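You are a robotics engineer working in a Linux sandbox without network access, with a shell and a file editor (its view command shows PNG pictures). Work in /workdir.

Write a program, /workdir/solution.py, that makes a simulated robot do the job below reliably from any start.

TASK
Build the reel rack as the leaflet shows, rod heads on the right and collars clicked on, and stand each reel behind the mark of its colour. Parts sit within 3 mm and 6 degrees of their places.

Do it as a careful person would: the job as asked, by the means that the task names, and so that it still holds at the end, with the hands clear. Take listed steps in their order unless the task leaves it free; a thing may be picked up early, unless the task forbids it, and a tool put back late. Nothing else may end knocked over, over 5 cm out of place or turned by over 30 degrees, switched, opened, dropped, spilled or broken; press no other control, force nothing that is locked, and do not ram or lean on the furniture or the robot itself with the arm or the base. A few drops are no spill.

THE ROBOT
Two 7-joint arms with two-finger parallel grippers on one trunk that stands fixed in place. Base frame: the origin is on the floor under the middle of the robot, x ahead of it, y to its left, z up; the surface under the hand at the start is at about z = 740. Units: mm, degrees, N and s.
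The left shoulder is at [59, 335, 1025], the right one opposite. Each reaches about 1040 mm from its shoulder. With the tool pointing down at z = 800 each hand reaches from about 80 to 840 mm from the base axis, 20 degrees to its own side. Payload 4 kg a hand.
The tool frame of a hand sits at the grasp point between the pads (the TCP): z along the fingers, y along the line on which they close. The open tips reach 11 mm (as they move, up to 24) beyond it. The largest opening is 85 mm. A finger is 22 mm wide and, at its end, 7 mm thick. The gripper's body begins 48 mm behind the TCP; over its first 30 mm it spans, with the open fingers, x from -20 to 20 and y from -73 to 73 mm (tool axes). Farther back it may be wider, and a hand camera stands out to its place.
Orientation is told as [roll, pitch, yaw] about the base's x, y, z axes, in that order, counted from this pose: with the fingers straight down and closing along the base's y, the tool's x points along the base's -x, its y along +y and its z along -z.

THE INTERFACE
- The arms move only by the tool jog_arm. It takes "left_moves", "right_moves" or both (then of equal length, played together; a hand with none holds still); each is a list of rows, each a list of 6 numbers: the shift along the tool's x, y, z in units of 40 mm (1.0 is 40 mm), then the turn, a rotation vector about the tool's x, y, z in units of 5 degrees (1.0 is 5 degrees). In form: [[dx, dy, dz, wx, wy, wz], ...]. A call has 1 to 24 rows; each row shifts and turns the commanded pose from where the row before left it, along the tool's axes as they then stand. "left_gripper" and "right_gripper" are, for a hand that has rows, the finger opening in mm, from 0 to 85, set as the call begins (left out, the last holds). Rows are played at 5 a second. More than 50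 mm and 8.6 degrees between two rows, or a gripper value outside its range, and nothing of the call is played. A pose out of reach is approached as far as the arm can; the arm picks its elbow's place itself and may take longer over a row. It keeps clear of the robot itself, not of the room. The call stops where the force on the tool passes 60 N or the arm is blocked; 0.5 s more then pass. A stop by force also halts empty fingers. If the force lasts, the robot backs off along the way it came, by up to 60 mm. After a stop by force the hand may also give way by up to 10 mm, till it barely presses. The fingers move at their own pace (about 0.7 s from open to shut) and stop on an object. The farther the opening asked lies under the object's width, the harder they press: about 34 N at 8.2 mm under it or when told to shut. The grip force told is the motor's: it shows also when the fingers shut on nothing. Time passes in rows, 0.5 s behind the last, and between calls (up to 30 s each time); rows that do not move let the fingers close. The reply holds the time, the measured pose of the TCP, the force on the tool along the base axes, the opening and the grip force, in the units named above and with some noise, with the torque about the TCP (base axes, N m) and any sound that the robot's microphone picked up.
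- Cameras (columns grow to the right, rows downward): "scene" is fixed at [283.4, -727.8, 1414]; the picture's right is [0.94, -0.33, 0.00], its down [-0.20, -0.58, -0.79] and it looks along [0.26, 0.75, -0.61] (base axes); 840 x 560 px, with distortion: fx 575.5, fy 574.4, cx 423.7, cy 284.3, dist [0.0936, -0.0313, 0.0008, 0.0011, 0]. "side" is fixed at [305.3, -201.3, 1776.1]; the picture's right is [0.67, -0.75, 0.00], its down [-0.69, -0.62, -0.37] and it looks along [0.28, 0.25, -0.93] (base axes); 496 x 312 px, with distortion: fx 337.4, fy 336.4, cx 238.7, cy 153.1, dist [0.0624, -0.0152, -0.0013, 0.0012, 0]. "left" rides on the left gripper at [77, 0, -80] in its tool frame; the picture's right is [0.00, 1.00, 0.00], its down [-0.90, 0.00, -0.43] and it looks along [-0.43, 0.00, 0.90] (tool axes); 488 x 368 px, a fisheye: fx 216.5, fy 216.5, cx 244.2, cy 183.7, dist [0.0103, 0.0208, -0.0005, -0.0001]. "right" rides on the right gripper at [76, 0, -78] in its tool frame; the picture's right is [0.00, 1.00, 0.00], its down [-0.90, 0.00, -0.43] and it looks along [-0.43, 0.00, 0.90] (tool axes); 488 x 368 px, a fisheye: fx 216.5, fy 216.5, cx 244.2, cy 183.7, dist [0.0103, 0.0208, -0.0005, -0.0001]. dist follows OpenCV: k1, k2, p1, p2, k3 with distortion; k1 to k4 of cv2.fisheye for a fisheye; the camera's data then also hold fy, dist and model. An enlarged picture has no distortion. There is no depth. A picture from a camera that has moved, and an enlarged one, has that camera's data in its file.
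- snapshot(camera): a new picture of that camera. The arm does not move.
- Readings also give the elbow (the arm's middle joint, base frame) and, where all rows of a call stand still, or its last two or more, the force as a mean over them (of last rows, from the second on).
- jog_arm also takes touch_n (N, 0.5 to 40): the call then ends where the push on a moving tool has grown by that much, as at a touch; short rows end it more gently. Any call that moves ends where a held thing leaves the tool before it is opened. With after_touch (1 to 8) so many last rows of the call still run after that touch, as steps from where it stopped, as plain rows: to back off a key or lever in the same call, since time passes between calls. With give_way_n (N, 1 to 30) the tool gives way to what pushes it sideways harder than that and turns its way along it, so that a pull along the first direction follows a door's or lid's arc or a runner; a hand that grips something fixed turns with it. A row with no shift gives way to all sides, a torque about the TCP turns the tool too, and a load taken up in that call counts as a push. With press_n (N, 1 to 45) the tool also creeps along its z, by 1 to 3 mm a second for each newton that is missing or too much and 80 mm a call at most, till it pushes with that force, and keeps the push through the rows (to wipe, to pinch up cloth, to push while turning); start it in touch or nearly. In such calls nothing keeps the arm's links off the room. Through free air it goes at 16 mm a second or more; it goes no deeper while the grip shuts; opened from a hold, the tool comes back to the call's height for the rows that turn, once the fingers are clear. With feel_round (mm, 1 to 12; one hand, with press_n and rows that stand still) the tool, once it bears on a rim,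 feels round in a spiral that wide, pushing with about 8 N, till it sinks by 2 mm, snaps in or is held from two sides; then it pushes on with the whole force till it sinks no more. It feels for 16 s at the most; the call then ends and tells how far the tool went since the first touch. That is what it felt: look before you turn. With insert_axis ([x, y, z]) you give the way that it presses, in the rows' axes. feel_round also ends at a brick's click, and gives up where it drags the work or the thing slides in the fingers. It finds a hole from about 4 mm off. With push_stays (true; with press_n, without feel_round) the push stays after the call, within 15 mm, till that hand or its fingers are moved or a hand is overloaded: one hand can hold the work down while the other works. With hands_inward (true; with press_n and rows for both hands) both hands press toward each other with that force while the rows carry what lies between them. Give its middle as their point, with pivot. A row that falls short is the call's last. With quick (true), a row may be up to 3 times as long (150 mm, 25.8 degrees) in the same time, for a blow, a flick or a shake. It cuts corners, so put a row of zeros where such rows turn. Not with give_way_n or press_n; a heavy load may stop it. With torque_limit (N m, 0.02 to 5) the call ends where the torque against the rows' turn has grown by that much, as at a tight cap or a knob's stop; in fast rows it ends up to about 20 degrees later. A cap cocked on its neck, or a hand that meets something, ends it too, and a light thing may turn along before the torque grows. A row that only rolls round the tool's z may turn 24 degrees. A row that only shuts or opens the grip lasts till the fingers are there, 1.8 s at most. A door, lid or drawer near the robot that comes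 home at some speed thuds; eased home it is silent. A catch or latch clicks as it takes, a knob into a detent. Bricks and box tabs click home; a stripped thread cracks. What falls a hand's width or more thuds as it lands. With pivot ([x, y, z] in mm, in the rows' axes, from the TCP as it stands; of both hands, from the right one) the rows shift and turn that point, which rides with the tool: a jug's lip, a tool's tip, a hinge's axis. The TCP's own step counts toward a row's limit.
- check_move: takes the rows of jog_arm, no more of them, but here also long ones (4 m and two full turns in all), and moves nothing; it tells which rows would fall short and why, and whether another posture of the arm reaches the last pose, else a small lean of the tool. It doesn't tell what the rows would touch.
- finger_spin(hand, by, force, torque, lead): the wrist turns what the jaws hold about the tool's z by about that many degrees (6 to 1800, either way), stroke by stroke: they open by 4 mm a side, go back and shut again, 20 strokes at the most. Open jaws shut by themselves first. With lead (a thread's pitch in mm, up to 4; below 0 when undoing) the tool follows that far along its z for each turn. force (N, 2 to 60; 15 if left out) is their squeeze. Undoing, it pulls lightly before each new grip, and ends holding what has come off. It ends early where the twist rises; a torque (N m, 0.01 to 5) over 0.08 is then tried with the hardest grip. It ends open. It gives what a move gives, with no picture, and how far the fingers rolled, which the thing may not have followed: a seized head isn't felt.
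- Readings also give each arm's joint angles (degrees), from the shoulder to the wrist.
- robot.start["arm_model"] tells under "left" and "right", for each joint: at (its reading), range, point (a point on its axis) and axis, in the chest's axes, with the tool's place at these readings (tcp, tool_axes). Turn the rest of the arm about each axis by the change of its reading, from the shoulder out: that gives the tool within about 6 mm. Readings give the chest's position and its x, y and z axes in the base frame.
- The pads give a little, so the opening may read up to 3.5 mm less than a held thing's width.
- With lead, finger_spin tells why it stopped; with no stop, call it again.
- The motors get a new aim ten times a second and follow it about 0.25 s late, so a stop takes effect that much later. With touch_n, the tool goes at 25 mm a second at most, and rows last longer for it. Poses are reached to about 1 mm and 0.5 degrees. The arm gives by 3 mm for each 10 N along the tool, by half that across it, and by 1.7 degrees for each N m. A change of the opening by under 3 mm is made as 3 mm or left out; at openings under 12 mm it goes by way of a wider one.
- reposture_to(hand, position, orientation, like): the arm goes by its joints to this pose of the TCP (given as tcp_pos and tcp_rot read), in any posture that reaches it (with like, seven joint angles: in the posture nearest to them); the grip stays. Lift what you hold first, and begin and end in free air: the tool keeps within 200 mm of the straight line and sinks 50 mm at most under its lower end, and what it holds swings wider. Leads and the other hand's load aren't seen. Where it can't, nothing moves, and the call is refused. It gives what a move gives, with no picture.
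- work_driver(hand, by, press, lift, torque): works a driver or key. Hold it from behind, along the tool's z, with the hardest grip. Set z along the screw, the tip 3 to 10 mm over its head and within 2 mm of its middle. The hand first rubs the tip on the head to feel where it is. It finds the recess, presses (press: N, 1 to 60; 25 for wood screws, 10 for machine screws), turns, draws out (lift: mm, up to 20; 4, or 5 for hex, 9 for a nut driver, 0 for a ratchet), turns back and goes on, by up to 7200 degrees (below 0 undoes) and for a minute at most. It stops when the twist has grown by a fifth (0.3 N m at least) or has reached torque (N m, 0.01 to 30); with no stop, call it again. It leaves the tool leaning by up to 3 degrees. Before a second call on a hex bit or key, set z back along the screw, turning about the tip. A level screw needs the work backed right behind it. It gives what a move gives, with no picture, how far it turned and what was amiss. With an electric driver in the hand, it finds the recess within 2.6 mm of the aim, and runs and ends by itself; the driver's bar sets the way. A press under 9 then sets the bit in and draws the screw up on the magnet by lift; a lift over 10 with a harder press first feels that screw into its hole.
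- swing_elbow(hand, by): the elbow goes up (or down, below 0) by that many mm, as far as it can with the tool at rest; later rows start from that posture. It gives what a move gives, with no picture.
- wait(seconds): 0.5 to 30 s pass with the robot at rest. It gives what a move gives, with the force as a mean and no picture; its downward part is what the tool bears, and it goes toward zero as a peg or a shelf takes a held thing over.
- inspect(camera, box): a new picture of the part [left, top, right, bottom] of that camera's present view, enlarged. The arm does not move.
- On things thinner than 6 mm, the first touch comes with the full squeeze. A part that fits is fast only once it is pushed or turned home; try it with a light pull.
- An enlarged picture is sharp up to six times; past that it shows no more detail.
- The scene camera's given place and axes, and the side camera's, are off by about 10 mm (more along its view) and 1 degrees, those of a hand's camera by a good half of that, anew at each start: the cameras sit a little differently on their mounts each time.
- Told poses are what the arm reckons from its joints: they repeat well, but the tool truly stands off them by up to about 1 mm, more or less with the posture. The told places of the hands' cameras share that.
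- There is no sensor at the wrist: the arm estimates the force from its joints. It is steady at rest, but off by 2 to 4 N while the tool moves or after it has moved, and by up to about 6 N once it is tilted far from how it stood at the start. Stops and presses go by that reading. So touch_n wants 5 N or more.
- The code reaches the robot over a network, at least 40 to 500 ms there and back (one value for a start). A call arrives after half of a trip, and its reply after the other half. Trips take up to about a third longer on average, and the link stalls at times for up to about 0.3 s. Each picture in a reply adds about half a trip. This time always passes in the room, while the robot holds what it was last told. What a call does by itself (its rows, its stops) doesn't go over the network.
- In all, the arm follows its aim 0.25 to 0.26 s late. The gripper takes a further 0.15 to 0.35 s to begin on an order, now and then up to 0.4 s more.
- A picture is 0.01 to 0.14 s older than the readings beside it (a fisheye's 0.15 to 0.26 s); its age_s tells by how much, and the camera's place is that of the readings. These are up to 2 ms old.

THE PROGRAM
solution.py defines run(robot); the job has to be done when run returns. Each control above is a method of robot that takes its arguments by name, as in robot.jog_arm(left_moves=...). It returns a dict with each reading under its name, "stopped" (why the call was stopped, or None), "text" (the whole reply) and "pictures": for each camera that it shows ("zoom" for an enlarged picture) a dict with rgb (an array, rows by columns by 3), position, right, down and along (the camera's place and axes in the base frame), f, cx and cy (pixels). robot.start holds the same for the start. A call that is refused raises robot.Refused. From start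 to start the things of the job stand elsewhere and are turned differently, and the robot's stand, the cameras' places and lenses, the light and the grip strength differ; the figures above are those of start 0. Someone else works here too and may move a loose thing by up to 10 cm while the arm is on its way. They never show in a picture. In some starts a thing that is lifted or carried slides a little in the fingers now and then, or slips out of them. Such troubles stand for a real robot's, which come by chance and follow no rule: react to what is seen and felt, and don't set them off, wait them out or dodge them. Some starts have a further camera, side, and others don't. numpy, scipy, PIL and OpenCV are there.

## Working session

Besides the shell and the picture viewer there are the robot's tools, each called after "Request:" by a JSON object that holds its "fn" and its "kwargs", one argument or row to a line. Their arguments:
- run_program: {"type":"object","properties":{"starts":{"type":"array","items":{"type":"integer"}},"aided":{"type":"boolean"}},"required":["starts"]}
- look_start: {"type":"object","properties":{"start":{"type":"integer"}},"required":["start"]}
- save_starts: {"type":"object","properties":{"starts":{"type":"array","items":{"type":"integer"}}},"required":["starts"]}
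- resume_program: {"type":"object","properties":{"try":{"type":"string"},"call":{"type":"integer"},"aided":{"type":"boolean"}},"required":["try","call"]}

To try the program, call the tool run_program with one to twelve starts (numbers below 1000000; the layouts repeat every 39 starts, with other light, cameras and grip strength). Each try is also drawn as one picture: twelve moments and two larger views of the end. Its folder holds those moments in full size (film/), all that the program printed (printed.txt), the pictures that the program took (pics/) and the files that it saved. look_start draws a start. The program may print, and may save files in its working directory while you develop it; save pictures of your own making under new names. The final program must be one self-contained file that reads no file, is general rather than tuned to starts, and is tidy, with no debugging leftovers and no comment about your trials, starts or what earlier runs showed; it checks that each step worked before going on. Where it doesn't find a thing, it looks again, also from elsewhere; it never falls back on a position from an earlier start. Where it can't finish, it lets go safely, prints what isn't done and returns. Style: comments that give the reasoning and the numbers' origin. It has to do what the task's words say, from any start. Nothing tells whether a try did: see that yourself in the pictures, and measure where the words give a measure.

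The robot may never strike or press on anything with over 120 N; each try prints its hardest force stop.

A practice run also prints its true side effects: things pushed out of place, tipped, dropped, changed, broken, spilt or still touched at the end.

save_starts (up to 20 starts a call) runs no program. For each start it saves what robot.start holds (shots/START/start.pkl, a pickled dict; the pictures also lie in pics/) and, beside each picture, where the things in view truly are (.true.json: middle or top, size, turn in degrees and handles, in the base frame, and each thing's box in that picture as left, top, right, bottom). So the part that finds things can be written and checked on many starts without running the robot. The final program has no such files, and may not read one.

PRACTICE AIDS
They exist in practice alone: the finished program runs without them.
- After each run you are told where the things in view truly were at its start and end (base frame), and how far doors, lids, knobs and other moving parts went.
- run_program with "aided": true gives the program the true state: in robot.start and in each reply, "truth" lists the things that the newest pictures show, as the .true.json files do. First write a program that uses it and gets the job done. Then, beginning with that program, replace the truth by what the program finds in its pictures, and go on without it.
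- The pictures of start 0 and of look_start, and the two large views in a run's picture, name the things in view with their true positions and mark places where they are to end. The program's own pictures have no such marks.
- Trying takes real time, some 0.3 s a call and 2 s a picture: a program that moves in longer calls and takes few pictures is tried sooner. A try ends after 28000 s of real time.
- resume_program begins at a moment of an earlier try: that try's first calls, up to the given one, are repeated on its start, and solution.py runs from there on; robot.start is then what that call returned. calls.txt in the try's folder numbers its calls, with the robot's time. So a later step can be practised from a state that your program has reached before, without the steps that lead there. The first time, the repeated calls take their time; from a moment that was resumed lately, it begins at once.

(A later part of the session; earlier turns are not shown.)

```bash
cd /workdir && cat src/10_geometry.py src/20_shape.py src/30_parts.py
```

```text
import functools

import cv2
import numpy as np
from scipy import ndimage
from scipy.spatial import ConvexHull
from scipy.spatial.transform import Rotation

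# ----------------------------------------------------------------------------
# Poses: 4 x 4 matrices, in mm and degrees
# ----------------------------------------------------------------------------

X, Y, Z = np.eye(3)
POINT_DOWN = np.diag([-1.0, 1.0, -1.0])  # the tool's axes at roll = pitch = yaw = 0


def unit(v):
    v = np.asarray(v, float)
    return v / np.maximum(np.linalg.norm(v, axis=-1, keepdims=True), 1e-9)


def wrap(angle, period=360.0):
    return (angle + period / 2) % period - period / 2


def turn(axis, angle):
    return Rotation.from_rotvec(unit(axis) * angle, degrees=True).as_matrix()


def pose(at=(0, 0, 0), axes=np.eye(3)):
    T = np.eye(4)
    T[:3, :3], T[:3, 3] = axes, at
    return T


def inv(T):
    return pose(-T[:3, :3].T @ T[:3, 3], T[:3, :3].T)


def apply(T, points):
    return np.asarray(points, float) @ T[:3, :3].T + T[:3, 3]


def shifted(T, by):
    """T moved along the base's axes."""
    return pose(T[:3, 3] + by, T[:3, :3])


def twist(T):
    """Shift and rotation vector of T."""
    return np.r_[T[:3, 3], Rotation.from_matrix(T[:3, :3]).as_rotvec(degrees=True)]


def from_twist(t):
    return pose(t[:3], Rotation.from_rotvec(t[3:], degrees=True).as_matrix())


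def apart(A, B):
    """Distance and angle between two poses."""
    t = twist(inv(A) @ B)
    return np.linalg.norm(t[:3]), np.linalg.norm(t[3:])


def heading(v):
    return np.degrees(np.arctan2(v[1], v[0]))


def level(at, yaw):
    return pose(at, turn(Z, yaw))


def tool_down(at, yaw):
    return pose(at, turn(Z, yaw) @ POINT_DOWN)


def grid(*axes):
    return np.stack(np.meshgrid(*axes, indexing="ij"), -1)


# ----------------------------------------------------------------------------
# Shapes: sampled edges to match with pictures, and convex solids that hide them
# ----------------------------------------------------------------------------

class Shape:
    """Each edge sample has a place, a direction, the way out of the region that it bounds,
    the normals of the two faces that meet there, and the 'tone' which is higher inside."""

    def __init__(self, spacing=3.0):
        self.spacing = spacing
        self.samples = np.zeros((0, 16))
        self.tones = np.zeros(0, "U8")
        self.solids = []
        self.skin = np.zeros((0, 3))  # points along all solids' edges and across their faces

    def edge(self, a, b, out, n1, n2, tone, outline_only=False):
        a, b = np.asarray(a, float), np.asarray(b, float)
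        n = max(1, int(round(np.linalg.norm(b - a) / self.spacing)))
        at = a + np.outer((np.arange(n) + 0.5) / n, b - a)
        rest = np.r_[unit(b - a), unit(out), unit(n1), unit(n2), outline_only]
        self.samples = np.vstack([self.samples, np.c_[at, np.tile(rest, (n, 1))]])
        self.tones = np.r_[self.tones, [tone] * n]

    def patch(self, corners, normal, tone):
        """The rim of a convex patch in a face: a mark, a hole, a slot or the face itself."""
        corners = np.asarray(corners, float)
        for a, b in zip(corners, np.roll(corners, -1, 0)):
            out = np.cross(b - a, normal)
            self.edge(a, b, out * np.sign(out @ (a - corners.mean(0))), normal, normal, tone)

    def solid(self, corners, tone=None):
        """The convex hull of the corners; with a tone, its outline is matched as well."""
        corners = np.asarray(corners, float).reshape(-1, 3)
        hull = ConvexHull(corners)
        self.solids.append((np.unique(hull.equations.round(5), axis=0), corners))
        skin = [self.skin]
        for i, (triangle, others) in enumerate(zip(hull.simplices, hull.neighbors)):
            for k, j in enumerate(others):
                n1, n2 = hull.equations[i, :3], hull.equations[j, :3]
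                a, b = corners[np.delete(triangle, k)]
                if i < j:
                    skin.append(np.linspace(a, b, 2 + int(np.linalg.norm(b - a) / 6)))
                    if tone and n1 @ n2 < 0.9999:
                        self.edge(a, b, n1 + n2, n1, n2, tone, outline_only=True)
        self.skin = np.unique(np.vstack(skin).round(2), axis=0)

    def facing(self, eyes):
        """For each eye, which samples it would see if nothing stood in the way."""
        s = self.samples
        rays = np.asarray(eyes)[..., None, :] - s[:, :3]
        front1, front2 = (rays * s[:, 9:12]).sum(-1), (rays * s[:, 12:15]).sum(-1)
        return np.where(s[:, 15] > 0, (front1 > 0) != (front2 > 0), front1 > 0.15 * np.linalg.norm(rays, axis=-1))

    def contains(self, points, margin):
        """Which points lie in a solid, grown by the margin."""
        return np.any([(points @ planes[:, :3].T + planes[:, 3] < margin).all(-1) for planes, _ in self.solids], 0)

    def hides(self, points, eye, margin):
        """Which points lie behind a solid, grown by the margin, as seen from the eye."""
        hidden = np.zeros(len(points), bool)
        for planes, _ in self.solids:
            start = points @ planes[:, :3].T + planes[:, 3] - margin
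            rate = (eye - points) @ planes[:, :3].T
            cross = -start / np.where(np.abs(rate) < 1e-9, 1e-9, rate)
            enter = np.where(rate < 0, cross, 0).max(1)
            leave = np.where(rate >= 0, cross, 1).min(1)
            hidden |= np.maximum(enter, 0) < np.minimum(leave, 1)
        return hidden


def box(xs, ys, zs):
    return grid(xs, ys, zs).reshape(-1, 3)


def rectangle(x, y, z, half_x, half_y):
    return [(x + i * half_x, y + j * half_y, z) for i, j in ((-1, -1), (1, -1), (1, 1), (-1, 1))]


def ring(x, radius, y=0.0, z=0.0, n=24):
    """A regular polygon round an axis that runs along x."""
    a = np.arange(n) * 2 * np.pi / n
    return np.c_[np.full(n, float(x)), y + radius * np.cos(a), z + radius * np.sin(a)]


# ----------------------------------------------------------------------------
# The kit and the hand. Sizes were measured by fitting these shapes to close pictures.
# ----------------------------------------------------------------------------

TABLE = 740.0  # the table top's height, from the task's description

# The rack's axes: x to the right and y to the back, seen with the marks in front; the origin lies
# on the table under the middle slot.
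PLATE_TOP, SLOT_FLOOR, WALL_TOP, WALL_OUTSIDE = 18.0, 10.0, 46.0, 93.0
PITCH = 36.7                                   # from slot to slot, and from mark to mark
SLOTS = PITCH * np.arange(-2, 3)
BAYS = PITCH * np.arange(-1.5, 2)
MARK_Y, PEG_Y, PEG_TOP = -82.7, -66.0, 28.3
HOLE_Y, HOLE_Z, HOLE_RADIUS = 34.0, 35.0, 4.4
DIVIDER_HEIGHT = 62.0
ROD_RADIUS, ROD_LENGTH, HEAD_RADIUS, HEAD_LENGTH, ROD_REST_Z = 4.0, 197.0, 9.0, 19.6, 18.0
COLLAR_LENGTH, COLLAR_RADIUS, COLLAR_FLAT = 16.6, 10.0, 8.65
GUIDE_HEIGHT, TOOTH = 20.0, 16.5
REEL_RADIUS, REEL_WIDTH, TOTE_FLOOR = 51.0, 20.0, 2.0
COLOURS = ("green", "red", "blue", "yellow")


def make_base():
    shape = Shape(4.0)
    shape.solid(box([-93, 93], [-91, 58], [3, PLATE_TOP]))
    shape.patch(rectangle(0, -16.5, PLATE_TOP, 93, 74.5), Z, "light")
    for x in SLOTS:
        shape.patch(rectangle(x, 0, PLATE_TOP, 6.6, 52.65), Z, "dark")
    for x, colour in zip(BAYS, COLOURS):
        shape.patch(rectangle(x, MARK_Y, PLATE_TOP, 13.9, 6.35), Z, colour)
    for side in (-1, 1):
        shape.solid(box([side * 83.1, side * WALL_OUTSIDE], [-50, 50], [PLATE_TOP, WALL_TOP]))
        for x, out in ((side * 83.1, -side * X), (side * WALL_OUTSIDE, side * X)):
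            shape.edge((x, -46, WALL_TOP), (x, 46, WALL_TOP), out, Z, Z, "light")
            for y in (-HOLE_Y, HOLE_Y):
                shape.patch(ring(x, HOLE_RADIUS, y, HOLE_Z, 12), out, "dark")
    return shape


def make_divider():
    """x across its thickness, y along it, z up from the middle of its foot; its edges are bevelled."""
    shape = Shape(3.0)
    shape.solid([(face * (6 - 0.7 * (1 - inset)), end * (y - 0.6 * inset), z + rise * inset)
                 for face in (-1, 1) for end in (-1, 1) for inset in (0, 1)
                 for y, z, rise in ((52, 0, 0.6), (52, 39.5, -0.3), (26.3, DIVIDER_HEIGHT, -0.6))], "dark")
    return shape


def make_rod():
    """x from under the head to the tip. The shaft mirrors the table at its rim, and looks thinner than 8 mm."""
    shape = Shape(2.0)
    shape.solid([ring(-HEAD_LENGTH, HEAD_RADIUS), ring(0, HEAD_RADIUS)], "orange")
    shape.spacing = 4.0
    shape.solid([ring(x, r, n=12) for x, r in ((-1, 3.6), (ROD_LENGTH - 6.4, 3.6), (ROD_LENGTH, 1.5))], "steel")
    return shape


def make_collar():
    """x along its axis toward the open end; two of its six corners point along y."""
    shape = Shape(1.5)
    shape.solid([ring(side * COLLAR_LENGTH / 2, COLLAR_RADIUS, n=6) for side in (-1, 1)], "orange")
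    return shape


def make_guide():
    """x along it, z up from the middle of its foot; it has a tooth before each divider."""
    shape = Shape(3.0)
    shape.solid(box([-82.2, 82.2], [-7.1, 7.1], [0, 11.5]), "grey")
    for x in SLOTS:
        shape.solid(box([x - TOOTH / 2, x + TOOTH / 2], [-7.1, 7.1], [11, GUIDE_HEIGHT]), "grey")
    return shape


def make_reel(colour):
    """x along its axis: two coloured flanges with the black tape between them."""
    shape = Shape(4.0)
    for side in (-1, 1):
        shape.solid([ring(side * x, REEL_RADIUS, n=48) for x in (REEL_WIDTH / 2 - 1.5, REEL_WIDTH / 2)], colour)
    shape.solid([ring(side * 8, 47.0) for side in (-1, 1)])
    return shape


SHAPES = {"base": make_base(), "divider": make_divider(), "rod": make_rod(), "collar": make_collar(),
          "guide": make_guide(), **{colour: make_reel(colour) for colour in COLOURS}}


def finger_tip(gap):
    """How far the tips reach beyond the TCP: each finger swings on a 57.5 mm link, 11 mm at full opening."""
    return np.sqrt(57.5 ** 2 - (gap / 2 - 5.6) ** 2) - 33.3


@functools.cache
def make_hand(gap, camera=True):
    """The hand in the tool's axes, with its fingers so many whole mm apart."""
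    shape, tip, pad = Shape(), finger_tip(gap), gap / 2
    for side in (-1, 1):
        shape.solid(box([-11, 11], side * np.array([pad, pad + 7]), [tip - 38, tip]))
        shape.solid(box([-7.5, 7.5], side * np.array([pad + 7, pad + 13.5]), [tip - 42, tip - 7]))
        shape.solid(np.r_[box([-14, 14], side * np.array([pad, pad + 14]), [tip - 38]),  # knuckle
                          box([-14, 14], [side * (pad + 32)], [tip - 47]),
                          box([-20, 20], side * np.array([5, 73]), [-85, -72])])
    shape.solid(box([-20, 20], [-22, 22], [-75, -48]))     # palm
    shape.solid(box([-62, 42], [-44, 44], [-300, -68]))    # body and wrist
    if camera:
        shape.solid(box([42, 110], [-25, 25], [-220, -62]))
    return shape
```

```bash
cd /workdir && cat src/40_fit.py
```

```text
# ----------------------------------------------------------------------------
# Pictures, and fitting shapes to their edges
# ----------------------------------------------------------------------------

CLEAR_EDGE = 0.02  # a fall of tone per pixel that stands out of the grain; the table's brightness is 1
EDGE_SIGMA = 1.0   # pixels; fits leave 0.25, but neighbouring samples err alike
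HUES = {"red": (2, 11), "orange": (22, 9), "yellow": (44, 13), "green": (128, 30), "blue": (220, 25)}  # middle, half width


def colour_cast(rgb):
    """The table's colour in a hand camera's wide picture, whose upper middle is mostly table."""
    height, width = rgb.shape[:2]
    pixels = rgb[height // 8:height // 2, width // 4:3 * width // 4].reshape(-1, 3).astype(float)
    pixels = pixels[pixels.mean(1) > 0.5 * np.percentile(pixels.mean(1), 75)]
    return np.median(pixels / pixels.mean(1, keepdims=True), 0)


def against_table(rgb, cast):
    """The picture in units of the table's colour. The exposure changes from picture to picture;
    the table is told from the white parts by being a tenth bluer."""
    rgb = cv2.GaussianBlur(rgb.astype(np.float32), (0, 0), 0.8) / cast.astype(np.float32)
    coarse = cv2.resize(rgb, None, fx=1 / 8, fy=1 / 8, interpolation=cv2.INTER_AREA).reshape(-1, 3)
    light = coarse.mean(1)
    table = (np.ptp(coarse, axis=1) < 0.04 * light) & (light > 0.4 * np.percentile(light, 95))
    return rgb / np.float32(np.percentile(light[table], 60) if table.mean() > 0.04 else 150.0)


def tone_of(rgb, name):
    """A picture in which the named kind of surface is higher than what lies round it."""
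    red, green, blue = np.moveaxis(rgb, 2, 0)
    light = (red + green + blue) / 3
    return {"light": lambda: light, "any": lambda: light, "dark": lambda: -light, "grey": lambda: -light,
            "steel": lambda: np.maximum(3 * (red - blue) / (light + 0.1), np.minimum(2 * light - 2.2, 0.3)),
            "orange": lambda: red - blue,
            "red": lambda: red - green, "yellow": lambda: (red + green) / 2 - blue,
            "green": lambda: green - red, "blue": lambda: blue - red}[name]()


def mask_of(rgb, name):
    """Where the picture shows the named kind of surface."""
    hue, saturation, value = np.moveaxis(cv2.cvtColor(rgb, cv2.COLOR_RGB2HSV), 2, 0)
    if name in HUES:
        middle, half_width = HUES[name]
        return (np.abs(wrap(hue - middle)) < half_width) & (saturation > 0.25) & (value > 0.17)
    return {"dark": value < 0.45,
            "grey": (value > 0.25) & (value < 0.88) & (saturation < 0.1),
            "steel": (value > 0.35) & (saturation < 0.25),
            "table": (value > 0.55) & (value < 1.22) & (saturation < 0.045)}[name]


class Link:
    """A pose that a fit may change. Sigma (mm and degrees, along its own axes) tells how far
    its first value is trusted; without sigma it is fixed."""

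    def __init__(self, T, sigma=None):
        self.T, self.first = T.copy(), T.copy()
        self.sigma = None if sigma is None else np.asarray(sigma, float)


class Body:
    """A shape whose pose is the product of a chain of links."""

    def __init__(self, shape, *chain):
        self.shape, self.chain = shape, chain

    @property
    def T(self):
        T = np.eye(4)
        for link in self.chain:
            T = T @ link.T
        return T

    @property
    def points(self):
        return apply(self.T, self.shape.skin)

    def motions(self, points):
        """For each free link, how the points move per mm and degree of it."""
        T = np.eye(4)
        for link in self.chain:
            T = T @ link.T
            if link.sigma is not None:
                axes = np.broadcast_to(T[:3, :3].T, (len(points), 3, 3))
                swing = np.cross(axes, (points - T[:3, 3])[:, None]) * np.pi / 180
                yield link, np.concatenate([axes, swing], 1)


class View(Body):
    """An enlarged picture (a pinhole camera: x right, y down, z ahead) and what hides parts of it."""

    def __init__(self, picture, cast, chain, hands):
        super().__init__(None, *chain)
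        self.rgb = against_table(picture["rgb"], cast)
        self.f, self.centre = picture["f"], np.array([picture["cx"], picture["cy"]])
        self.size = np.array(self.rgb.shape[1::-1])
        self.hands, self.screens = list(hands), list(hands)
        self.tone = functools.cache(lambda name: tone_of(self.rgb, name))
        self.mask = functools.cache(lambda name: mask_of(self.rgb, name).astype(np.float32))

    def project(self, points):
        p = apply(inv(self.T), points)
        return self.centre + self.f * p[..., :2] / np.maximum(p[..., 2:], 1e-3)

    def covers(self, pixels, margin=0.0):
        return ((pixels >= margin) & (pixels <= self.size - 1 - margin)).all(-1)

    def hidden(self, points, of):
        """Which points of a body's outline don't show: behind something, or before its own kind."""
        hidden, eye = np.zeros(len(points), bool), self.T[:3, 3]
        for body in self.screens:
            if body is not of:
                back = inv(body.T)
                ends = eye + 3 * (points - eye) if body.shape is of.shape else points
                hidden |= body.shape.hides(apply(back, ends), apply(back, eye), 0.7)
        return hidden

    def silhouette(self, bodies, margin):
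        """A mask of the bodies, grown by the margin."""
        mask = np.zeros(self.size[::-1], np.uint8)
        for body in bodies:
            for _, corners in body.shape.solids:
                corners = (apply(body.T, corners)[:, None] + margin * np.r_[np.eye(3), -np.eye(3)]).reshape(-1, 3)
                corners = corners[apply(inv(self.T), corners)[:, 2] > 10]
                if len(corners):
                    cv2.fillConvexPoly(mask, cv2.convexHull(self.project(corners).astype(np.int32)), 1)
        return mask

    def mapped(self, image, cells, outside=0):
        """The image's values at a grid of places."""
        pixels = (self.project(cells) - 0.5).astype(np.float32)
        return cv2.remap(image.astype(np.float32), pixels, None, cv2.INTER_LINEAR, borderValue=outside)


def sample(image, pixels):
    """Bilinear values at pixels[..., (column, row)]. Pixel centres lie at half numbers."""
    flat = np.asarray(pixels, float).reshape(-1, 2) - 0.5
    values = ndimage.map_coordinates(image, flat.T[::-1], order=1, mode="nearest")
    return values.reshape(np.shape(pixels)[:-1])


def visible_edges(view, body):
    """Places, picture positions, outward picture normals and tones of the edge samples in view."""
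    shape, T = body.shape, body.T
    s, eye = shape.samples, apply(inv(T), view.T[:3, 3])
    seen = shape.facing(eye)
    seen[seen] = ~shape.hides(s[seen, :3], eye, -0.15)
    seen[seen] = ~view.hidden(apply(T, s[seen, :3]), body)
    s, tones = s[seen], shape.tones[seen]
    points = apply(T, s[:, :3])
    pixels = view.project(points)
    along = view.project(apply(T, s[:, :3] + 0.1 * s[:, 3:6])) - pixels
    out = view.project(apply(T, s[:, :3] + 0.1 * s[:, 6:9])) - pixels
    normals = unit(along[:, ::-1] * [1, -1])
    normals *= np.sign((normals * out).sum(1))[:, None]
    keep = view.covers(pixels, 4)
    return points[keep], pixels[keep], normals[keep], tones[keep]


def match_edges(view, body, reach):
    """Looks for each visible edge within reach (mm) across it. Gives the samples' places, the
    rates (pixels per mm) at which they cross their edge, the misses (pixels), how clear each
    edge is (0 to 1), and the pixels per mm there."""
    points, pixels, normals, tones = visible_edges(view, body)
    p = apply(inv(view.T), points)
    scale = view.f / p[:, 2]
    rates = np.c_[normals, -(normals * p[:, :2]).sum(1) / p[:, 2]] * scale[:, None] @ view.T[:3, :3].T
    span = np.maximum(reach * scale, 2.5)[:, None]
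    steps = np.arange(-np.ceil(span.max(initial=3)) - 2, np.ceil(span.max(initial=3)) + 2.1, 0.5)
    spots = pixels[:, None] + steps[:, None] * normals[:, None]
    profile = np.zeros((len(points), len(steps)))
    for name in set(tones):
        mine = tones == name
        for side in (-1.5, 0, 1.5):  # three parallel profiles average the grain away
            profile[mine] += sample(view.tone(name), spots[mine] + side * normals[mine, None, ::-1] * [1, -1]) / 3
    fall = -ndimage.gaussian_filter1d(profile, 1.5, axis=1, order=1, mode="nearest") * 2
    fall = np.where(tones[:, None] == "any", np.abs(fall), fall)
    peaks = (fall >= np.roll(fall, 1, 1)) & (fall > np.roll(fall, -1, 1)) & (np.abs(steps) <= span)
    merit = np.where(peaks, fall * (1 - 0.6 * (steps / span) ** 2), 0)
    rows, best = np.arange(len(points)), merit.argmax(1).clip(1, len(steps) - 2)
    before, top, after = (fall[rows, best + k] for k in (-1, 0, 1))
    misses = steps[best] + 0.25 * (before - after) / np.minimum(before - 2 * top + after, -1e-9)
    clear = np.where(merit.max(1, initial=0) > 0, np.clip(top / CLEAR_EDGE - 0.25, 0, 1), 0)
    return points, rates, np.where(clear > 0, misses, 0), clear, scale


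def fit(pairs, reaches=(6, 4, 2.5, 1.5, 1, 0.6)):
    """Moves all free links of the (view, body) pairs till the bodies' edges lie on the pictures'.
    Gives, for each pair, the share of its visible edge samples that were found in place."""
    links = list({id(link): link for pair in pairs for body in pair for link in body.chain
                  if link.sigma is not None}.values())
    index = {id(link): slice(6 * i, 6 * i + 6) for i, link in enumerate(links)}
    stiffness = np.concatenate([link.sigma for link in links]) ** -2.0
    for reach in reaches:
        rows = []
        for view, body in pairs:
            points, rates, misses, clear, scale = match_edges(view, body, reach)
            J = np.zeros((len(points), 6 * len(links)))
            for sign, mover in ((1, body), (-1, view)):
                for link, motion in mover.motions(points):
                    J[:, index[id(link)]] += sign * np.einsum("nij,nj->ni", motion, rates)
            rows.append((J, misses, clear, np.maximum(reach * scale, 2.5)))
        J, misses, clear, span = (np.concatenate(part) for part in zip(*rows))
        drift = np.concatenate([twist(inv(link.first) @ link.T) for link in links])
        step = np.zeros(len(drift))
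        for width in (1.0, 0.6, 0.4, 0.3):  # ever narrower Cauchy weights shed the false matches
            weights = clear / (1 + ((misses - J @ step) / (0.6 * width * span)) ** 2) ** 2 / EDGE_SIGMA ** 2
            step = np.linalg.solve(J.T * weights @ J + np.diag(stiffness), J.T @ (weights * misses) - stiffness * drift)
        for link in links:
            link.T = link.T @ from_twist(step[index[id(link)]])
    return [agreement(view, body) for view, body in pairs]


def agreement(view, body, tolerance=0.5):
    """The share of the body's visible edge samples with a clear edge within the tolerance (mm) or 1.5 pixels."""
    _, _, misses, clear, scale = match_edges(view, body, 2 * tolerance)
    found = (clear > 0.2) & (np.abs(misses) < np.maximum(tolerance * scale, 1.5))
    return found.sum() / max(len(found), 12)
```

```bash
cd /workdir && cat src/50_detect.py src/55_table.py src/60_hand.py
```

```text
# ----------------------------------------------------------------------------
# Finding parts on the table
# ----------------------------------------------------------------------------

class Lie:
    """One way in which a part can lie: its pose above the origin, the turn after which it looks
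    the same, a point on it that shows its colour from any side, and the tones to look for."""

    def __init__(self, T, period, anchor, *tones):
        self.T, self.period, self.anchor, self.tones = T, period, apply(T, anchor), tones


LIES = {
    "base": [Lie(pose(), 360, (BAYS[0], MARK_Y, PLATE_TOP), *COLOURS)],
    "divider": [Lie(pose(), 180, (0, 0, 31), "dark")],
    "rod": [Lie(pose([0, 0, ROD_REST_Z]), 360, (-10, 0, 0), "orange", "steel")],
    "collar": [Lie(pose([0, 0, COLLAR_FLAT]), 180, (0, 0, 0), "orange")],
    "guide": [Lie(pose(), 180, (0, 0, 10), "grey")],
    **{colour: [Lie(pose([0, 0, TOTE_FLOOR + REEL_RADIUS]), 360, (9.2, 0, 50), colour)] for colour in COLOURS}}

ON_TABLE = [10, 10, 0.4, 0.1, 0.1, 8]  # the freedom of a part that rests on the table
WORK_AREA = np.array([[270, -620], [900, 620]])  # the table within the arms' reach


class Part(Body):
    """A part that rests on the table: the first link is its place and yaw, the second how it lies."""

    def __init__(self, kind, lie, T, sigma=ON_TABLE):
        super().__init__(SHAPES[kind], Link(T, sigma), Link(lie.T))
        self.kind, self.lie, self.merit = kind, lie, 0.0

    @property
    def middle(self):
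        return apply(self.T, (self.shape.skin.min(0) + self.shape.skin.max(0)) / 2)


def guesses(view, kind, lie, area, count):
    """The likeliest places of a part that lies so. Its outline is tried at every yaw on every spot of
    its colour, in a map of the picture at the anchor's height with cells of 1 mm."""
    shape, eye, height = SHAPES[kind], view.T[:3, 3], TABLE + lie.anchor[2]
    wanted = np.isin(shape.tones, lie.tones)
    extent = np.linalg.norm(apply(lie.T, shape.samples[wanted, :3]) - lie.anchor, axis=1).max()
    yaws = np.arange(0, lie.period, min(15.0, np.degrees(4 / extent)))  # the far end moves by 4 mm a step
    poses = np.array([level((0, 0, 0), yaw) @ pose(-lie.anchor) @ lie.T for yaw in yaws])
    rim, area = int(extent + 60), np.asarray(area, int)
    corner = area[0] - rim
    cells = grid(np.arange(corner[0], area[1, 0] + rim), np.arange(corner[1], area[1, 1] + rim), [height])[:, :, 0]
    masks, tones = (np.array([cv2.GaussianBlur(view.mapped(image(tone), cells), (0, 0), 1.0) for tone in lie.tones])
                    for image in (view.mask, view.tone))
    masks *= 1 - view.mapped(view.silhouette(view.hands, 2.0), cells)
    layer = np.array([lie.tones.index(tone) if tone in lie.tones else 0 for tone in shape.tones])
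    seeds = np.argwhere(masks[0, rim:-rim:3, rim:-rim:3] > 0.2) * 3 + rim
    tiles, found = seeds // 48 @ [1000, 1], []
    for tile in np.unique(tiles):  # within a tile, the outline looks much the same
        spots = seeds[tiles == tile]
        near_eye = eye - cells[tuple(spots.T)].mean(0)
        seen = shape.facing(np.einsum("nij,ni->nj", poses[:, :3, :3], near_eye - poses[:, :3, 3])) & wanted
        evenly = (np.arange(40) / 40 * seen.sum(1)[:, None]).astype(int)
        chosen = np.take_along_axis(np.argsort(~seen, 1, kind="stable"), evenly, 1)
        s = shape.samples[chosen]
        rays = [np.einsum("nij,nkj->nki", poses[:, :3, :3], s[..., :3] + 0.1 * way) + poses[:, None, :3, 3] - near_eye
                for way in (0, s[..., 3:6], s[..., 6:9])]
        at, along, out = (near_eye[:2] - ray[..., :2] * near_eye[2] / np.minimum(ray[..., 2:], -1) for ray in rays)
        normals = unit((along - at)[..., ::-1] * [1, -1])
        normals *= np.sign((normals * (out - at)).sum(-1))[..., None]
        stride = [masks.shape[2], 1]
        inner, outer = ((spots @ stride)[:, None, None] + layer[chosen] * masks[0].size
                        + np.round(at + offset * normals).clip(-rim, rim - 1).astype(int) @ stride for offset in (-1.5, 2.5))
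        contrast = np.clip((tones.take(inner) - tones.take(outer)) / 0.15, -0.3, 1)
        score = (masks.take(inner) * (0.3 + contrast)).mean(2)
        found += [(row.max(), *spot, yaws[row.argmax()]) for row, spot in zip(score, spots)]
    parts, taken = [], []
    for score, i, j, yaw in sorted(found, reverse=True)[:40 * count]:
        if len(parts) < count and score > 0.3 and all(np.hypot(i - k, j - m) > 10 for k, m in taken):
            taken.append((i, j))
            parts.append(Part(kind, lie, level([*cells[i, j, :2], TABLE], yaw) @ pose([*-lie.anchor[:2], 0])))
    return parts


def in_sight(view, body):
    """The share of the body's outline that is in the picture and not hidden."""
    facing = body.shape.facing(apply(inv(body.T), view.T[:3, 3]))
    points = apply(body.T, body.shape.samples[facing, :3])
    return np.mean(view.covers(view.project(points), 4) & ~view.hidden(points, body))


def refine(part, views, reaches=(4, 3, 2, 1.2, 0.8)):
    """Fits the part to the pictures that show it. Its merit is the share of its outline that was found,
    where a picture that shows less than two thirds of it counts for less."""
    shares = np.array([in_sight(view, part) for view in views])
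    views, shares = [view for view, share in zip(views, shares) if share > 0.3], shares[shares > 0.3]
    part.merit = 0.0
    if views:
        part.merit = np.dot(fit([(view, part) for view in views], reaches), shares) / max(shares.sum(), 0.67)
    return part


def find(kind, views, area=WORK_AREA, count=6, lies=None):
    """The parts of a kind that the pictures show, best first."""
    tried = [refine(part, views) for view in views for lie in lies or LIES[kind]
             for part in guesses(view, kind, lie, area, count)]
    parts = []
    for part in sorted(tried, key=lambda part: -part.merit):
        if not any(overlap(part, other) for other in parts):
            parts.append(part)
    return parts


def overlap(a, b, margin=0.0):
    return b.shape.contains(apply(inv(b.T) @ a.T, a.shape.skin), margin).any()


# ----------------------------------------------------------------------------
# What else stands on the table
# ----------------------------------------------------------------------------

MAP_CORNER, MAP_SIZE, MAP_CELL = np.array([200, -720]), np.array([840, 1440]), 4
LOW_CLUTTER = 30.0   # the tote and the rods' rest are no higher
LEAFLET_SLOPE = 2.3  # the leaflets lean back by 25 degrees or more
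GOOD_MERIT = {"base": 0.55, "rod": 0.35, "divider": 0.55, "guide": 0.45, "collar": 0.6, **dict.fromkeys(COLOURS, 0.45)}


class Survey:
    """The loose parts that some wide pictures show, and a height map of everything else."""

    def __init__(self, views, kinds, known):
        self.cells = grid(*(np.arange(0, size, MAP_CELL) + low + MAP_CELL / 2
                            for low, size in zip(MAP_CORNER, MAP_SIZE)), [TABLE])[:, :, 0]
        bare = np.any([view.mapped(view.mask("table") * (1 - view.silhouette(view.hands, 2.0)), self.cells) > 0.9
                       for view in views], 0)
        patches, _ = ndimage.label(ndimage.binary_opening(bare, np.ones((2, 2))))
        self.bare = patches == np.bincount(patches[patches > 0], minlength=1).argmax()
        self.parts = []
        for kind, count in kinds.items():
            found = find(kind, views, count=count + 5)
            self.parts += [part for part in found if self.plausible(part, known)][:count + 8 * (kind == "collar")]
        self.clutter = self.heights(views, known)

    def plausible(self, part, known):
        """Drawings on a leaflet lie far from bare table, and the tote's walls close to a reel."""
        depth = ndimage.distance_transform_edt(~self.bare) * MAP_CELL
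        cell = ((part.middle[:2] - MAP_CORNER) // MAP_CELL).astype(int).clip(0, np.array(depth.shape) - 1)
        return (part.merit > GOOD_MERIT[part.kind] and (part.kind in COLOURS + ("base",) or depth[tuple(cell)] < 40)
                and not any(overlap(part, other, 6.0 if other.kind in COLOURS + ("rod",) else 0.0)
                            for other in known + self.parts))

    def heights(self, views, known):
        """What is neither bare table nor a part counts as low clutter at its rim, rising inward like a leaflet."""
        parts = known + self.parts
        behind_part = np.any([view.mapped(view.silhouette(parts, 4.0), self.cells) > 0 for view in views], 0)
        shown = np.any([view.mapped(view.silhouette(parts + view.hands, 4.0), self.cells, 1) == 0 for view in views], 0)
        clutter = ndimage.binary_opening(~self.bare & (shown | ~behind_part), np.ones((2, 2)))
        tall = clutter & (self.cells[..., 0] > WORK_AREA[0, 0] + 100)
        for part in self.parts:
            if part.kind in COLOURS:
                tall &= np.linalg.norm(self.cells[..., :2] - part.middle[:2], axis=-1) > 70  # the tote
        rise = LEAFLET_SLOPE * MAP_CELL * ndimage.distance_transform_edt(tall)
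        top = TABLE + clutter * np.maximum(LOW_CLUTTER, np.minimum(rise, 300))
        return top.repeat(MAP_CELL, 0).repeat(MAP_CELL, 1).astype(np.float32)


class Relief:
    """The height of the clutter and of some bodies, in cells of 1 mm, widened by a margin."""

    def __init__(self, clutter, bodies, margin):
        top = np.zeros_like(clutter)
        solids = [apply(body.T, corners) for body in bodies for _, corners in body.shape.solids]
        for corners in sorted(solids, key=lambda corners: corners[:, 2].max()):
            outline = ((corners[:, :2] - MAP_CORNER - 0.5)[:, ::-1] * 16).astype(np.int32)
            cv2.fillConvexPoly(top, cv2.convexHull(outline), corners[:, 2].max(), shift=4)
        self.top = cv2.dilate(np.maximum(top, clutter), np.ones((2 * margin + 1,) * 2, np.uint8))

    def clearance(self, points):
        """How far the lowest of the points is above what lies under it."""
        cells = (points[..., :2] - MAP_CORNER).astype(int).clip(0, MAP_SIZE - 1)
        return (points[..., 2] - self.top[cells[..., 0], cells[..., 1]]).min()


# ----------------------------------------------------------------------------
# Moving the hands and taking pictures
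# ----------------------------------------------------------------------------

ROW_SHIFT, ROW_TURN, MAX_ROWS = 40.0, 5.0, 24  # the units and the limit of jog_arm's rows
FAST, CARRY, SLOW = 45.0, 28.0, 5.0            # mm a row: empty, loaded, and near things
TURN_STEP = 8.0                                # degrees a row; 8.6 are allowed
WRIST_BEHIND_TCP = 310.0                       # from the arm's model
WRIST_REACH = 712.0                            # upper arm and forearm make 735: keep off the stretched arm
SEAM = 25.0                                    # how far to keep from the ends of the last joint's turn
ARM_ERROR = [0.6, 0.6, 0.6, 0.07, 0.07, 0.07]  # how far a tool truly stands off its told pose


class Setback(Exception):
    """A step did not go as planned and has to be looked at again."""


def camera_pose(picture):
    axes = np.column_stack([picture[key] for key in ("right", "down", "along")])
    return pose(picture["position"], Rotation.from_matrix(axes).as_matrix())


def lean_and_yaw(T):
    """A tool's axes as a yaw of the upright tool, followed by a lean (a rotation vector)."""
    lean = Rotation.align_vectors(T[:3, 2], -Z)[0]
    return lean.as_rotvec(degrees=True), heading(-lean.inv().apply(T[:3, 0]))


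class Hand:
    sigma = None  # as a link in a chain, a hand is where its readings say

    def __init__(self, rig, name):
        self.rig, self.name = rig, name
        self.side = 1 if name == "left" else -1
        start = rig.reading
        self.shoulder = np.add(start["chest position"], start["arm_model"][name]["point"][1])
        self.lens = start["pictures"][name]
        self.cast = colour_cast(self.lens["rgb"])
        self.told_mount = inv(self.T) @ camera_pose(self.lens)
        self.mount = Link(self.told_mount)
        self.aim = self.T  # the commanded pose: rows count from it, and the robot doesn't tell it

    def read(self, key):
        return np.array(self.rig.reading[f"{self.name}_{key}"], float)

    @property
    def T(self):
        return pose(self.read("tcp_pos"), Rotation.from_euler("xyz", self.read("tcp_rot"), True).as_matrix() @ POINT_DOWN)

    @property
    def gap(self):
        return float(self.read("finger_gap"))

    def stretch(self, T):
        return np.linalg.norm(T[:3, 3] - WRIST_BEHIND_TCP * T[:3, 2] - self.shoulder)

    def winding(self, T):
        """The tool's yaw from the arm's own direction. With the elbow up, the last joint's range
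        covers 5 to 355 degrees of it: the camera can't be swung through the shoulder's side."""
        return (lean_and_yaw(T)[1] - heading(T[:3, 3] - self.shoulder)) % 360

    def can_take(self, T):
        return self.stretch(T) <= WRIST_REACH and SEAM <= self.winding(T) <= 360 - SEAM

    def within_reach(self, T, pivot):
        """T leaned about the pivot, wrist toward the shoulder, just as far as the reach needs."""
        axis = np.cross(Z, self.shoulder - pivot)
        for angle in range(0, 46, 3):
            leaned = pose(pivot, turn(axis, angle)) @ pose(-np.asarray(pivot)) @ T
            if self.stretch(leaned) <= WRIST_REACH:
                break
        return leaned

    def path(self, goals, step):
        """One pose a row through the goals, the wrist turning the way that its range allows."""
        poses, here = [], self.aim
        by_joint = 180 - self.side * self.read("joint angles")[6]
        winding = by_joint + wrap(self.winding(here) - by_joint)
        for goal in goals:
            (lean0, yaw0), (lean1, yaw1) = lean_and_yaw(here), lean_and_yaw(goal)
            swing = wrap(heading(goal[:3, 3] - self.shoulder) - heading(here[:3, 3] - self.shoulder))
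            spin = wrap(yaw1 - yaw0)
            if abs(spin) > 5 or abs(swing) > 5:
                spin = self.winding(goal) - winding + swing
            winding += spin - swing
            shift = goal[:3, 3] - here[:3, 3]
            angle = np.hypot(spin, np.linalg.norm(lean1 - lean0)) * 1.04
            n = int(max(1, np.ceil(np.linalg.norm(shift) / step), np.ceil(angle / min(TURN_STEP, step))))
            if len(poses) > 1 and step > 2 * SLOW:
                poses.append(here)  # a still row, so that the lagging arm doesn't cut the corner
            for s in np.arange(1, n + 1) / n:
                lean = Rotation.from_rotvec(lean0 + s * (lean1 - lean0), degrees=True).as_matrix()
                poses.append(pose(here[:3, 3] + s * shift, lean @ turn(Z, yaw0 + s * spin) @ POINT_DOWN))
            here = goal
        return poses

    def move(self, *goals, step=FAST, grip=None, rest=0, **options):
        """Goes through the goals and rests for so many rows. Tells whether a touch ended the move."""
        poses = self.path(goals, step)
        poses += [poses[-1] if poses else self.aim] * rest
        return self.rig.play({self: poses}, {self: grip}, **options)

    def set_grip(self, gap):
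        self.move(grip=gap, rest=1)  # a lone still row lasts till the fingers are there

    def resync(self, share=1.0):
        """Takes the measured pose for the commanded one; the joints' friction makes it only so good."""
        self.aim = self.aim @ from_twist(share * twist(inv(self.aim) @ self.T))

    def settle(self, goal, point=(0, 0, 0), tolerance=0.35):
        """Goes to the goal, and makes up for friction till a point in the tool's axes is close to it."""
        self.move(goal, step=2 * SLOW, rest=1)
        for _ in range(3):
            if np.linalg.norm(apply(self.T, point) - apply(goal, point), axis=-1).max() < tolerance:
                break
            self.resync(0.7)
            self.move(goal, rest=1)

    def body(self, T=None):
        return Body(make_hand(round(self.gap)), Link(self.T if T is None else T))

    def photograph(self, points, margin=10.0):
        """An enlarged picture of these points and the margin round them."""
        seen = apply(inv(self.T @ self.mount.T), points).reshape(-1, 3)
        seen = seen[:, None] + margin * np.array([X, -X, Y, -Y])
        flat = (seen[..., :2] / np.maximum(seen[..., 2:], 1.0)).reshape(-1, 2).clip(-1.3, 1.3)
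        corners = grid(*np.c_[flat.min(0), flat.max(0)])
        lens = self.lens
        K = np.array([[lens["f"], 0, lens["cx"]], [0, lens["fy"], lens["cy"]], [0, 0, 1]])
        pixels = cv2.fisheye.distortPoints(corners, K, np.asarray(lens["dist"], float))
        # inspect gives the square round the box's undistorted corners, so the inner box is enough.
        low = np.array([pixels[0, :, 0].max(), pixels[:, 0, 1].max()])
        high = np.array([pixels[1, :, 0].min(), pixels[:, 1, 1].min()])
        size = np.array(lens["rgb"].shape[1::-1])
        low = np.clip(low, 0, size - 30)
        high = np.clip(high, low + 30, size)
        picture = self.rig.call("inspect", camera=self.name, box=[int(v) for v in (*low, *np.ceil(high))])["pictures"]["zoom"]
        tool = Link(camera_pose(picture) @ inv(self.told_mount))
        return View(picture, self.cast, [tool, self.mount], [Body(make_hand(round(self.gap), camera=False), tool), self.rig.other(self).body()])


class Rig:
    """Both hands and the robot's latest reading."""

    def __init__(self, robot):
        self.robot, self.reading = robot, robot.start
        self.left, self.right = Hand(self, "left"), Hand(self, "right")

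    def other(self, hand):
        return self.right if hand is self.left else self.left

    def call(self, control, **arguments):
        reply = getattr(self.robot, control)(**arguments)
        if "left_tcp_pos" in reply:
            self.reading = reply
        return reply

    def play(self, paths, grips=None, pressing=False, **options):
        """Plays the hands' paths together. Tells whether a touch ended them; any other stop is a setback."""
        count = max(len(poses) for poses in paths.values())
        paths = {hand: [hand.aim] + poses + [(poses or [hand.aim])[-1]] * (count - len(poses))
                 for hand, poses in paths.items()}
        for first in range(0, count, MAX_ROWS):
            arguments = dict(options)
            for hand, poses in paths.items():
                part = poses[first:first + MAX_ROWS + 1]
                steps = np.array([twist(inv(a) @ b) for a, b in zip(part, part[1:])])
                arguments[f"{hand.name}_moves"] = (steps / np.repeat([ROW_SHIFT, ROW_TURN], 3)).round(5).tolist()
                if grips and grips.get(hand) is not None:
                    arguments[f"{hand.name}_gripper"] = float(np.clip(grips[hand], 0, 85))
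                hand.aim = part[-1]
            stopped = self.call("jog_arm", **arguments)["stopped"]
            if stopped:
                touched = "touch_n" in options and "as much as was asked" in stopped
                for hand, poses in paths.items():
                    hand.aim = nearest_on(poses[first:first + MAX_ROWS + 1], hand.T) if touched else hand.T
                if touched:
                    return True
                raise Setback(stopped)
        for hand in paths:
            shift, angle = apart(hand.aim, hand.T)
            if not pressing:
                hand.resync(1.0 if shift > 2.5 or angle > 1.0 else 0.3)
                if shift > 12 or angle > 5:
                    raise Setback(f"the {hand.name} hand fell {shift:.0f} mm and {angle:.0f} degrees short")
        return False

    def move_both(self, left, right, step=FAST, grips=None, rest=0, **options):
        paths = {self.left: self.left.path(left, step), self.right: self.right.path(right, step)}
        longest = max(paths.values(), key=len)
        longest += longest[-1:] * rest
        return self.play(paths, grips, **options)


def nearest_on(poses, T):
    """The pose on a path that lies nearest to T: after a touch, the commanded pose is there."""
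    best = []
    for a, b in zip(poses, poses[1:]):
        way = b[:3, 3] - a[:3, 3]
        s = np.clip((T[:3, 3] - a[:3, 3]) @ way / max(way @ way, 1e-9), 0, 1)
        best.append(a @ from_twist(s * twist(inv(a) @ b)))
    return min(best, key=lambda P: np.linalg.norm(P[:3, 3] - T[:3, 3]))
```

```bash
cd /workdir && cat src/65_plan.py
```

```text
# ----------------------------------------------------------------------------
# Where parts go, and how they are held
# ----------------------------------------------------------------------------

HOVER = 105.0  # this far back from a grasp, the hand's camera has the part in the middle of its view
REEL_Z = HOLE_Z + np.sqrt((REEL_RADIUS + ROD_RADIUS) ** 2 - HOLE_Y ** 2)  # a reel rests on both rods
ROUND = ("rod", "collar") + COLOURS  # their turn about their own x doesn't matter


class Seat:
    """A part's place in the rack's axes. It goes in along 'way', from 'standoff' mm before the place,
    and is pushed home with 'force'. 'eyes' are the directions from which the free hand watches."""

    def __init__(self, name, kind, hands, T, way, standoff, force, eyes=()):
        self.name, self.kind, self.hands, self.way, self.eyes = name, kind, hands, way, eyes
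        self.standoff, self.force = standoff, force
        self.poses = [T] if kind in ("rod", "collar") else [T, T @ pose(axes=turn(Z, 180))]


SEATS = (
    [Seat(f"divider {i + 1}", "divider", ["left"], pose((x, 0, SLOT_FLOOR)), -Z, 38, 20, [(0.85, 0, 1)])
     for i, x in enumerate(SLOTS)]
    + [Seat(f"{name} rod", "rod", ["right"], level((WALL_OUTSIDE, y, HOLE_Z), 180), -X, ROD_LENGTH + 14, 20,
            [(-0.45, -0.8, 0.85), (-0.45, 0.15, 1)]) for name, y in (("back", HOLE_Y), ("front", -HOLE_Y))]
    + [Seat(f"{name} collar", "collar", ["left"], pose((-WALL_OUTSIDE - COLLAR_LENGTH / 2, y, HOLE_Z)), X, 24, 36)
       for name, y in (("back", HOLE_Y), ("front", -HOLE_Y))]
    + [Seat("tape guide", "guide", ["left", "right"], pose((0, PEG_Y, PLATE_TOP)), -Z, 26, 20)]
    + [Seat(f"{colour} reel", colour, ["left"], pose((x, 0, REEL_Z)), -Z, 60, 6) for colour, x in zip(COLOURS, BAYS)])


class Grip:
    """A way to pinch a part, in its own axes: the pads close along 'across' on 'width' mm, from 'opening';
    the tips go 'bite' mm beyond 'point', but no lower than 'drop' under it. For reach the hand may lean
    about 'lean_axis', which keeps the pads flat on the part. With 'ahead', the camera is on the other side."""

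    def __init__(self, across, point, width, opening, bite, drop=np.inf, lean_axis=None, ahead=None):
        self.across, self.point, self.width, self.opening = across, point, width, opening
        self.bite, self.drop, self.ahead = bite, drop, ahead
        self.lean_axis = across if lean_axis is None else lean_axis

    def tools(self, T):
        """The leans and tool poses for a part at T."""
        across, lean_axis = T[:3, :3] @ self.across, T[:3, :3] @ self.lean_axis
        if abs(across[2]) > 0.3:
            return
        down = unit(across * across[2] - Z)
        for lean in (0, -6, 6, -12, 12, -18, 18, -24, 24, -30, 30):
            sine, cosine = np.sin(np.radians(abs(lean))), np.cos(np.radians(lean))
            bite = min(self.bite, (self.drop - 11 * sine) / cosine)  # a pad's corner comes lowest
            for sign in (1, -1):
                y, z = np.array([sign * across, down]) @ turn(lean_axis, lean).T
                x = np.cross(y, z)
                if bite > self.bite - 4.5 and (self.ahead is None or x @ T[:3, :3] @ self.ahead < 0):
                    yield abs(lean), pose(apply(T, self.point) + (bite - finger_tip(self.width)) * z, np.c_[x, y, z])


# The grips with which a part can go into the rack.
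GRIPS = {
    # The fingers go into the second and fourth slot, over the base's centre of weight.
    "base": [Grip(X, (0, -13, PLATE_TOP), 60.2, 66, 5.5, 6.5)],
    "divider": [Grip(X, (0, y, 51), 12, opening, 10) for opening in (19, 16) for y in (0, -10, 10)],
    # The pads stay 2 mm behind the head's or the collar's face, which has to meet the wall.
    "rod": [Grip(Y, (-13, 0, 0), 2 * HEAD_RADIUS, 28, 7, lean_axis=X, ahead=X)],
    "collar": [Grip(Y, (-4.7, 0, 0), 2 * COLLAR_RADIUS, 28, 7.2, 7.2, ahead=X)],
    # By its middle tooth: there is no room for a finger between the guide and the dividers.
    "guide": [Grip(X, (0, 0, 16), TOOTH, 23, 3.6, 3.6)],
    **{colour: [Grip(X, (0, 0, 0), REEL_WIDTH, 28, 17 - REEL_RADIUS)] for colour in COLOURS}}

# Further grips that are good enough to bring a part nearer.
OTHER_GRIPS = {
    "collar": [Grip(X, (0, 0, 0), COLLAR_LENGTH, 25, 7.2, 7.2)],
    "guide": [Grip(Y, (0, 0, 10), 14.2, 23, 6, 8)]}


class Load(Body):
    """A part in a hand, which is the first link of its chain. The second is its slide between the pads."""
    SLIDE = [5, 0.8, 5, 0.7, 6, 0.7]

    def __init__(self, hand, part, grip, tool):
        pinch = pose((0, 0, finger_tip(grip.width) - 8))
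        super().__init__(part.shape, hand, Link(pinch, self.SLIDE), Link(inv(tool @ pinch) @ part.T))
        self.hand, self.kind, self.grip, self.grasp = hand, part.kind, grip, tool

    @property
    def in_hand(self):
        return self.chain[1].T @ self.chain[2].T

    def tool_for(self, T, roll=False):
        """The tool's pose that puts the part at T; with roll, turned about the part's x till most upright."""
        tool = inv(self.in_hand)
        if roll:
            T = T @ pose(axes=turn(X, heading(-T[2, 1:3]) - heading(tool[1:3, 2])))
        return T @ tool


def backed_off(T, distance):
    return T @ pose((0, 0, -distance))
```

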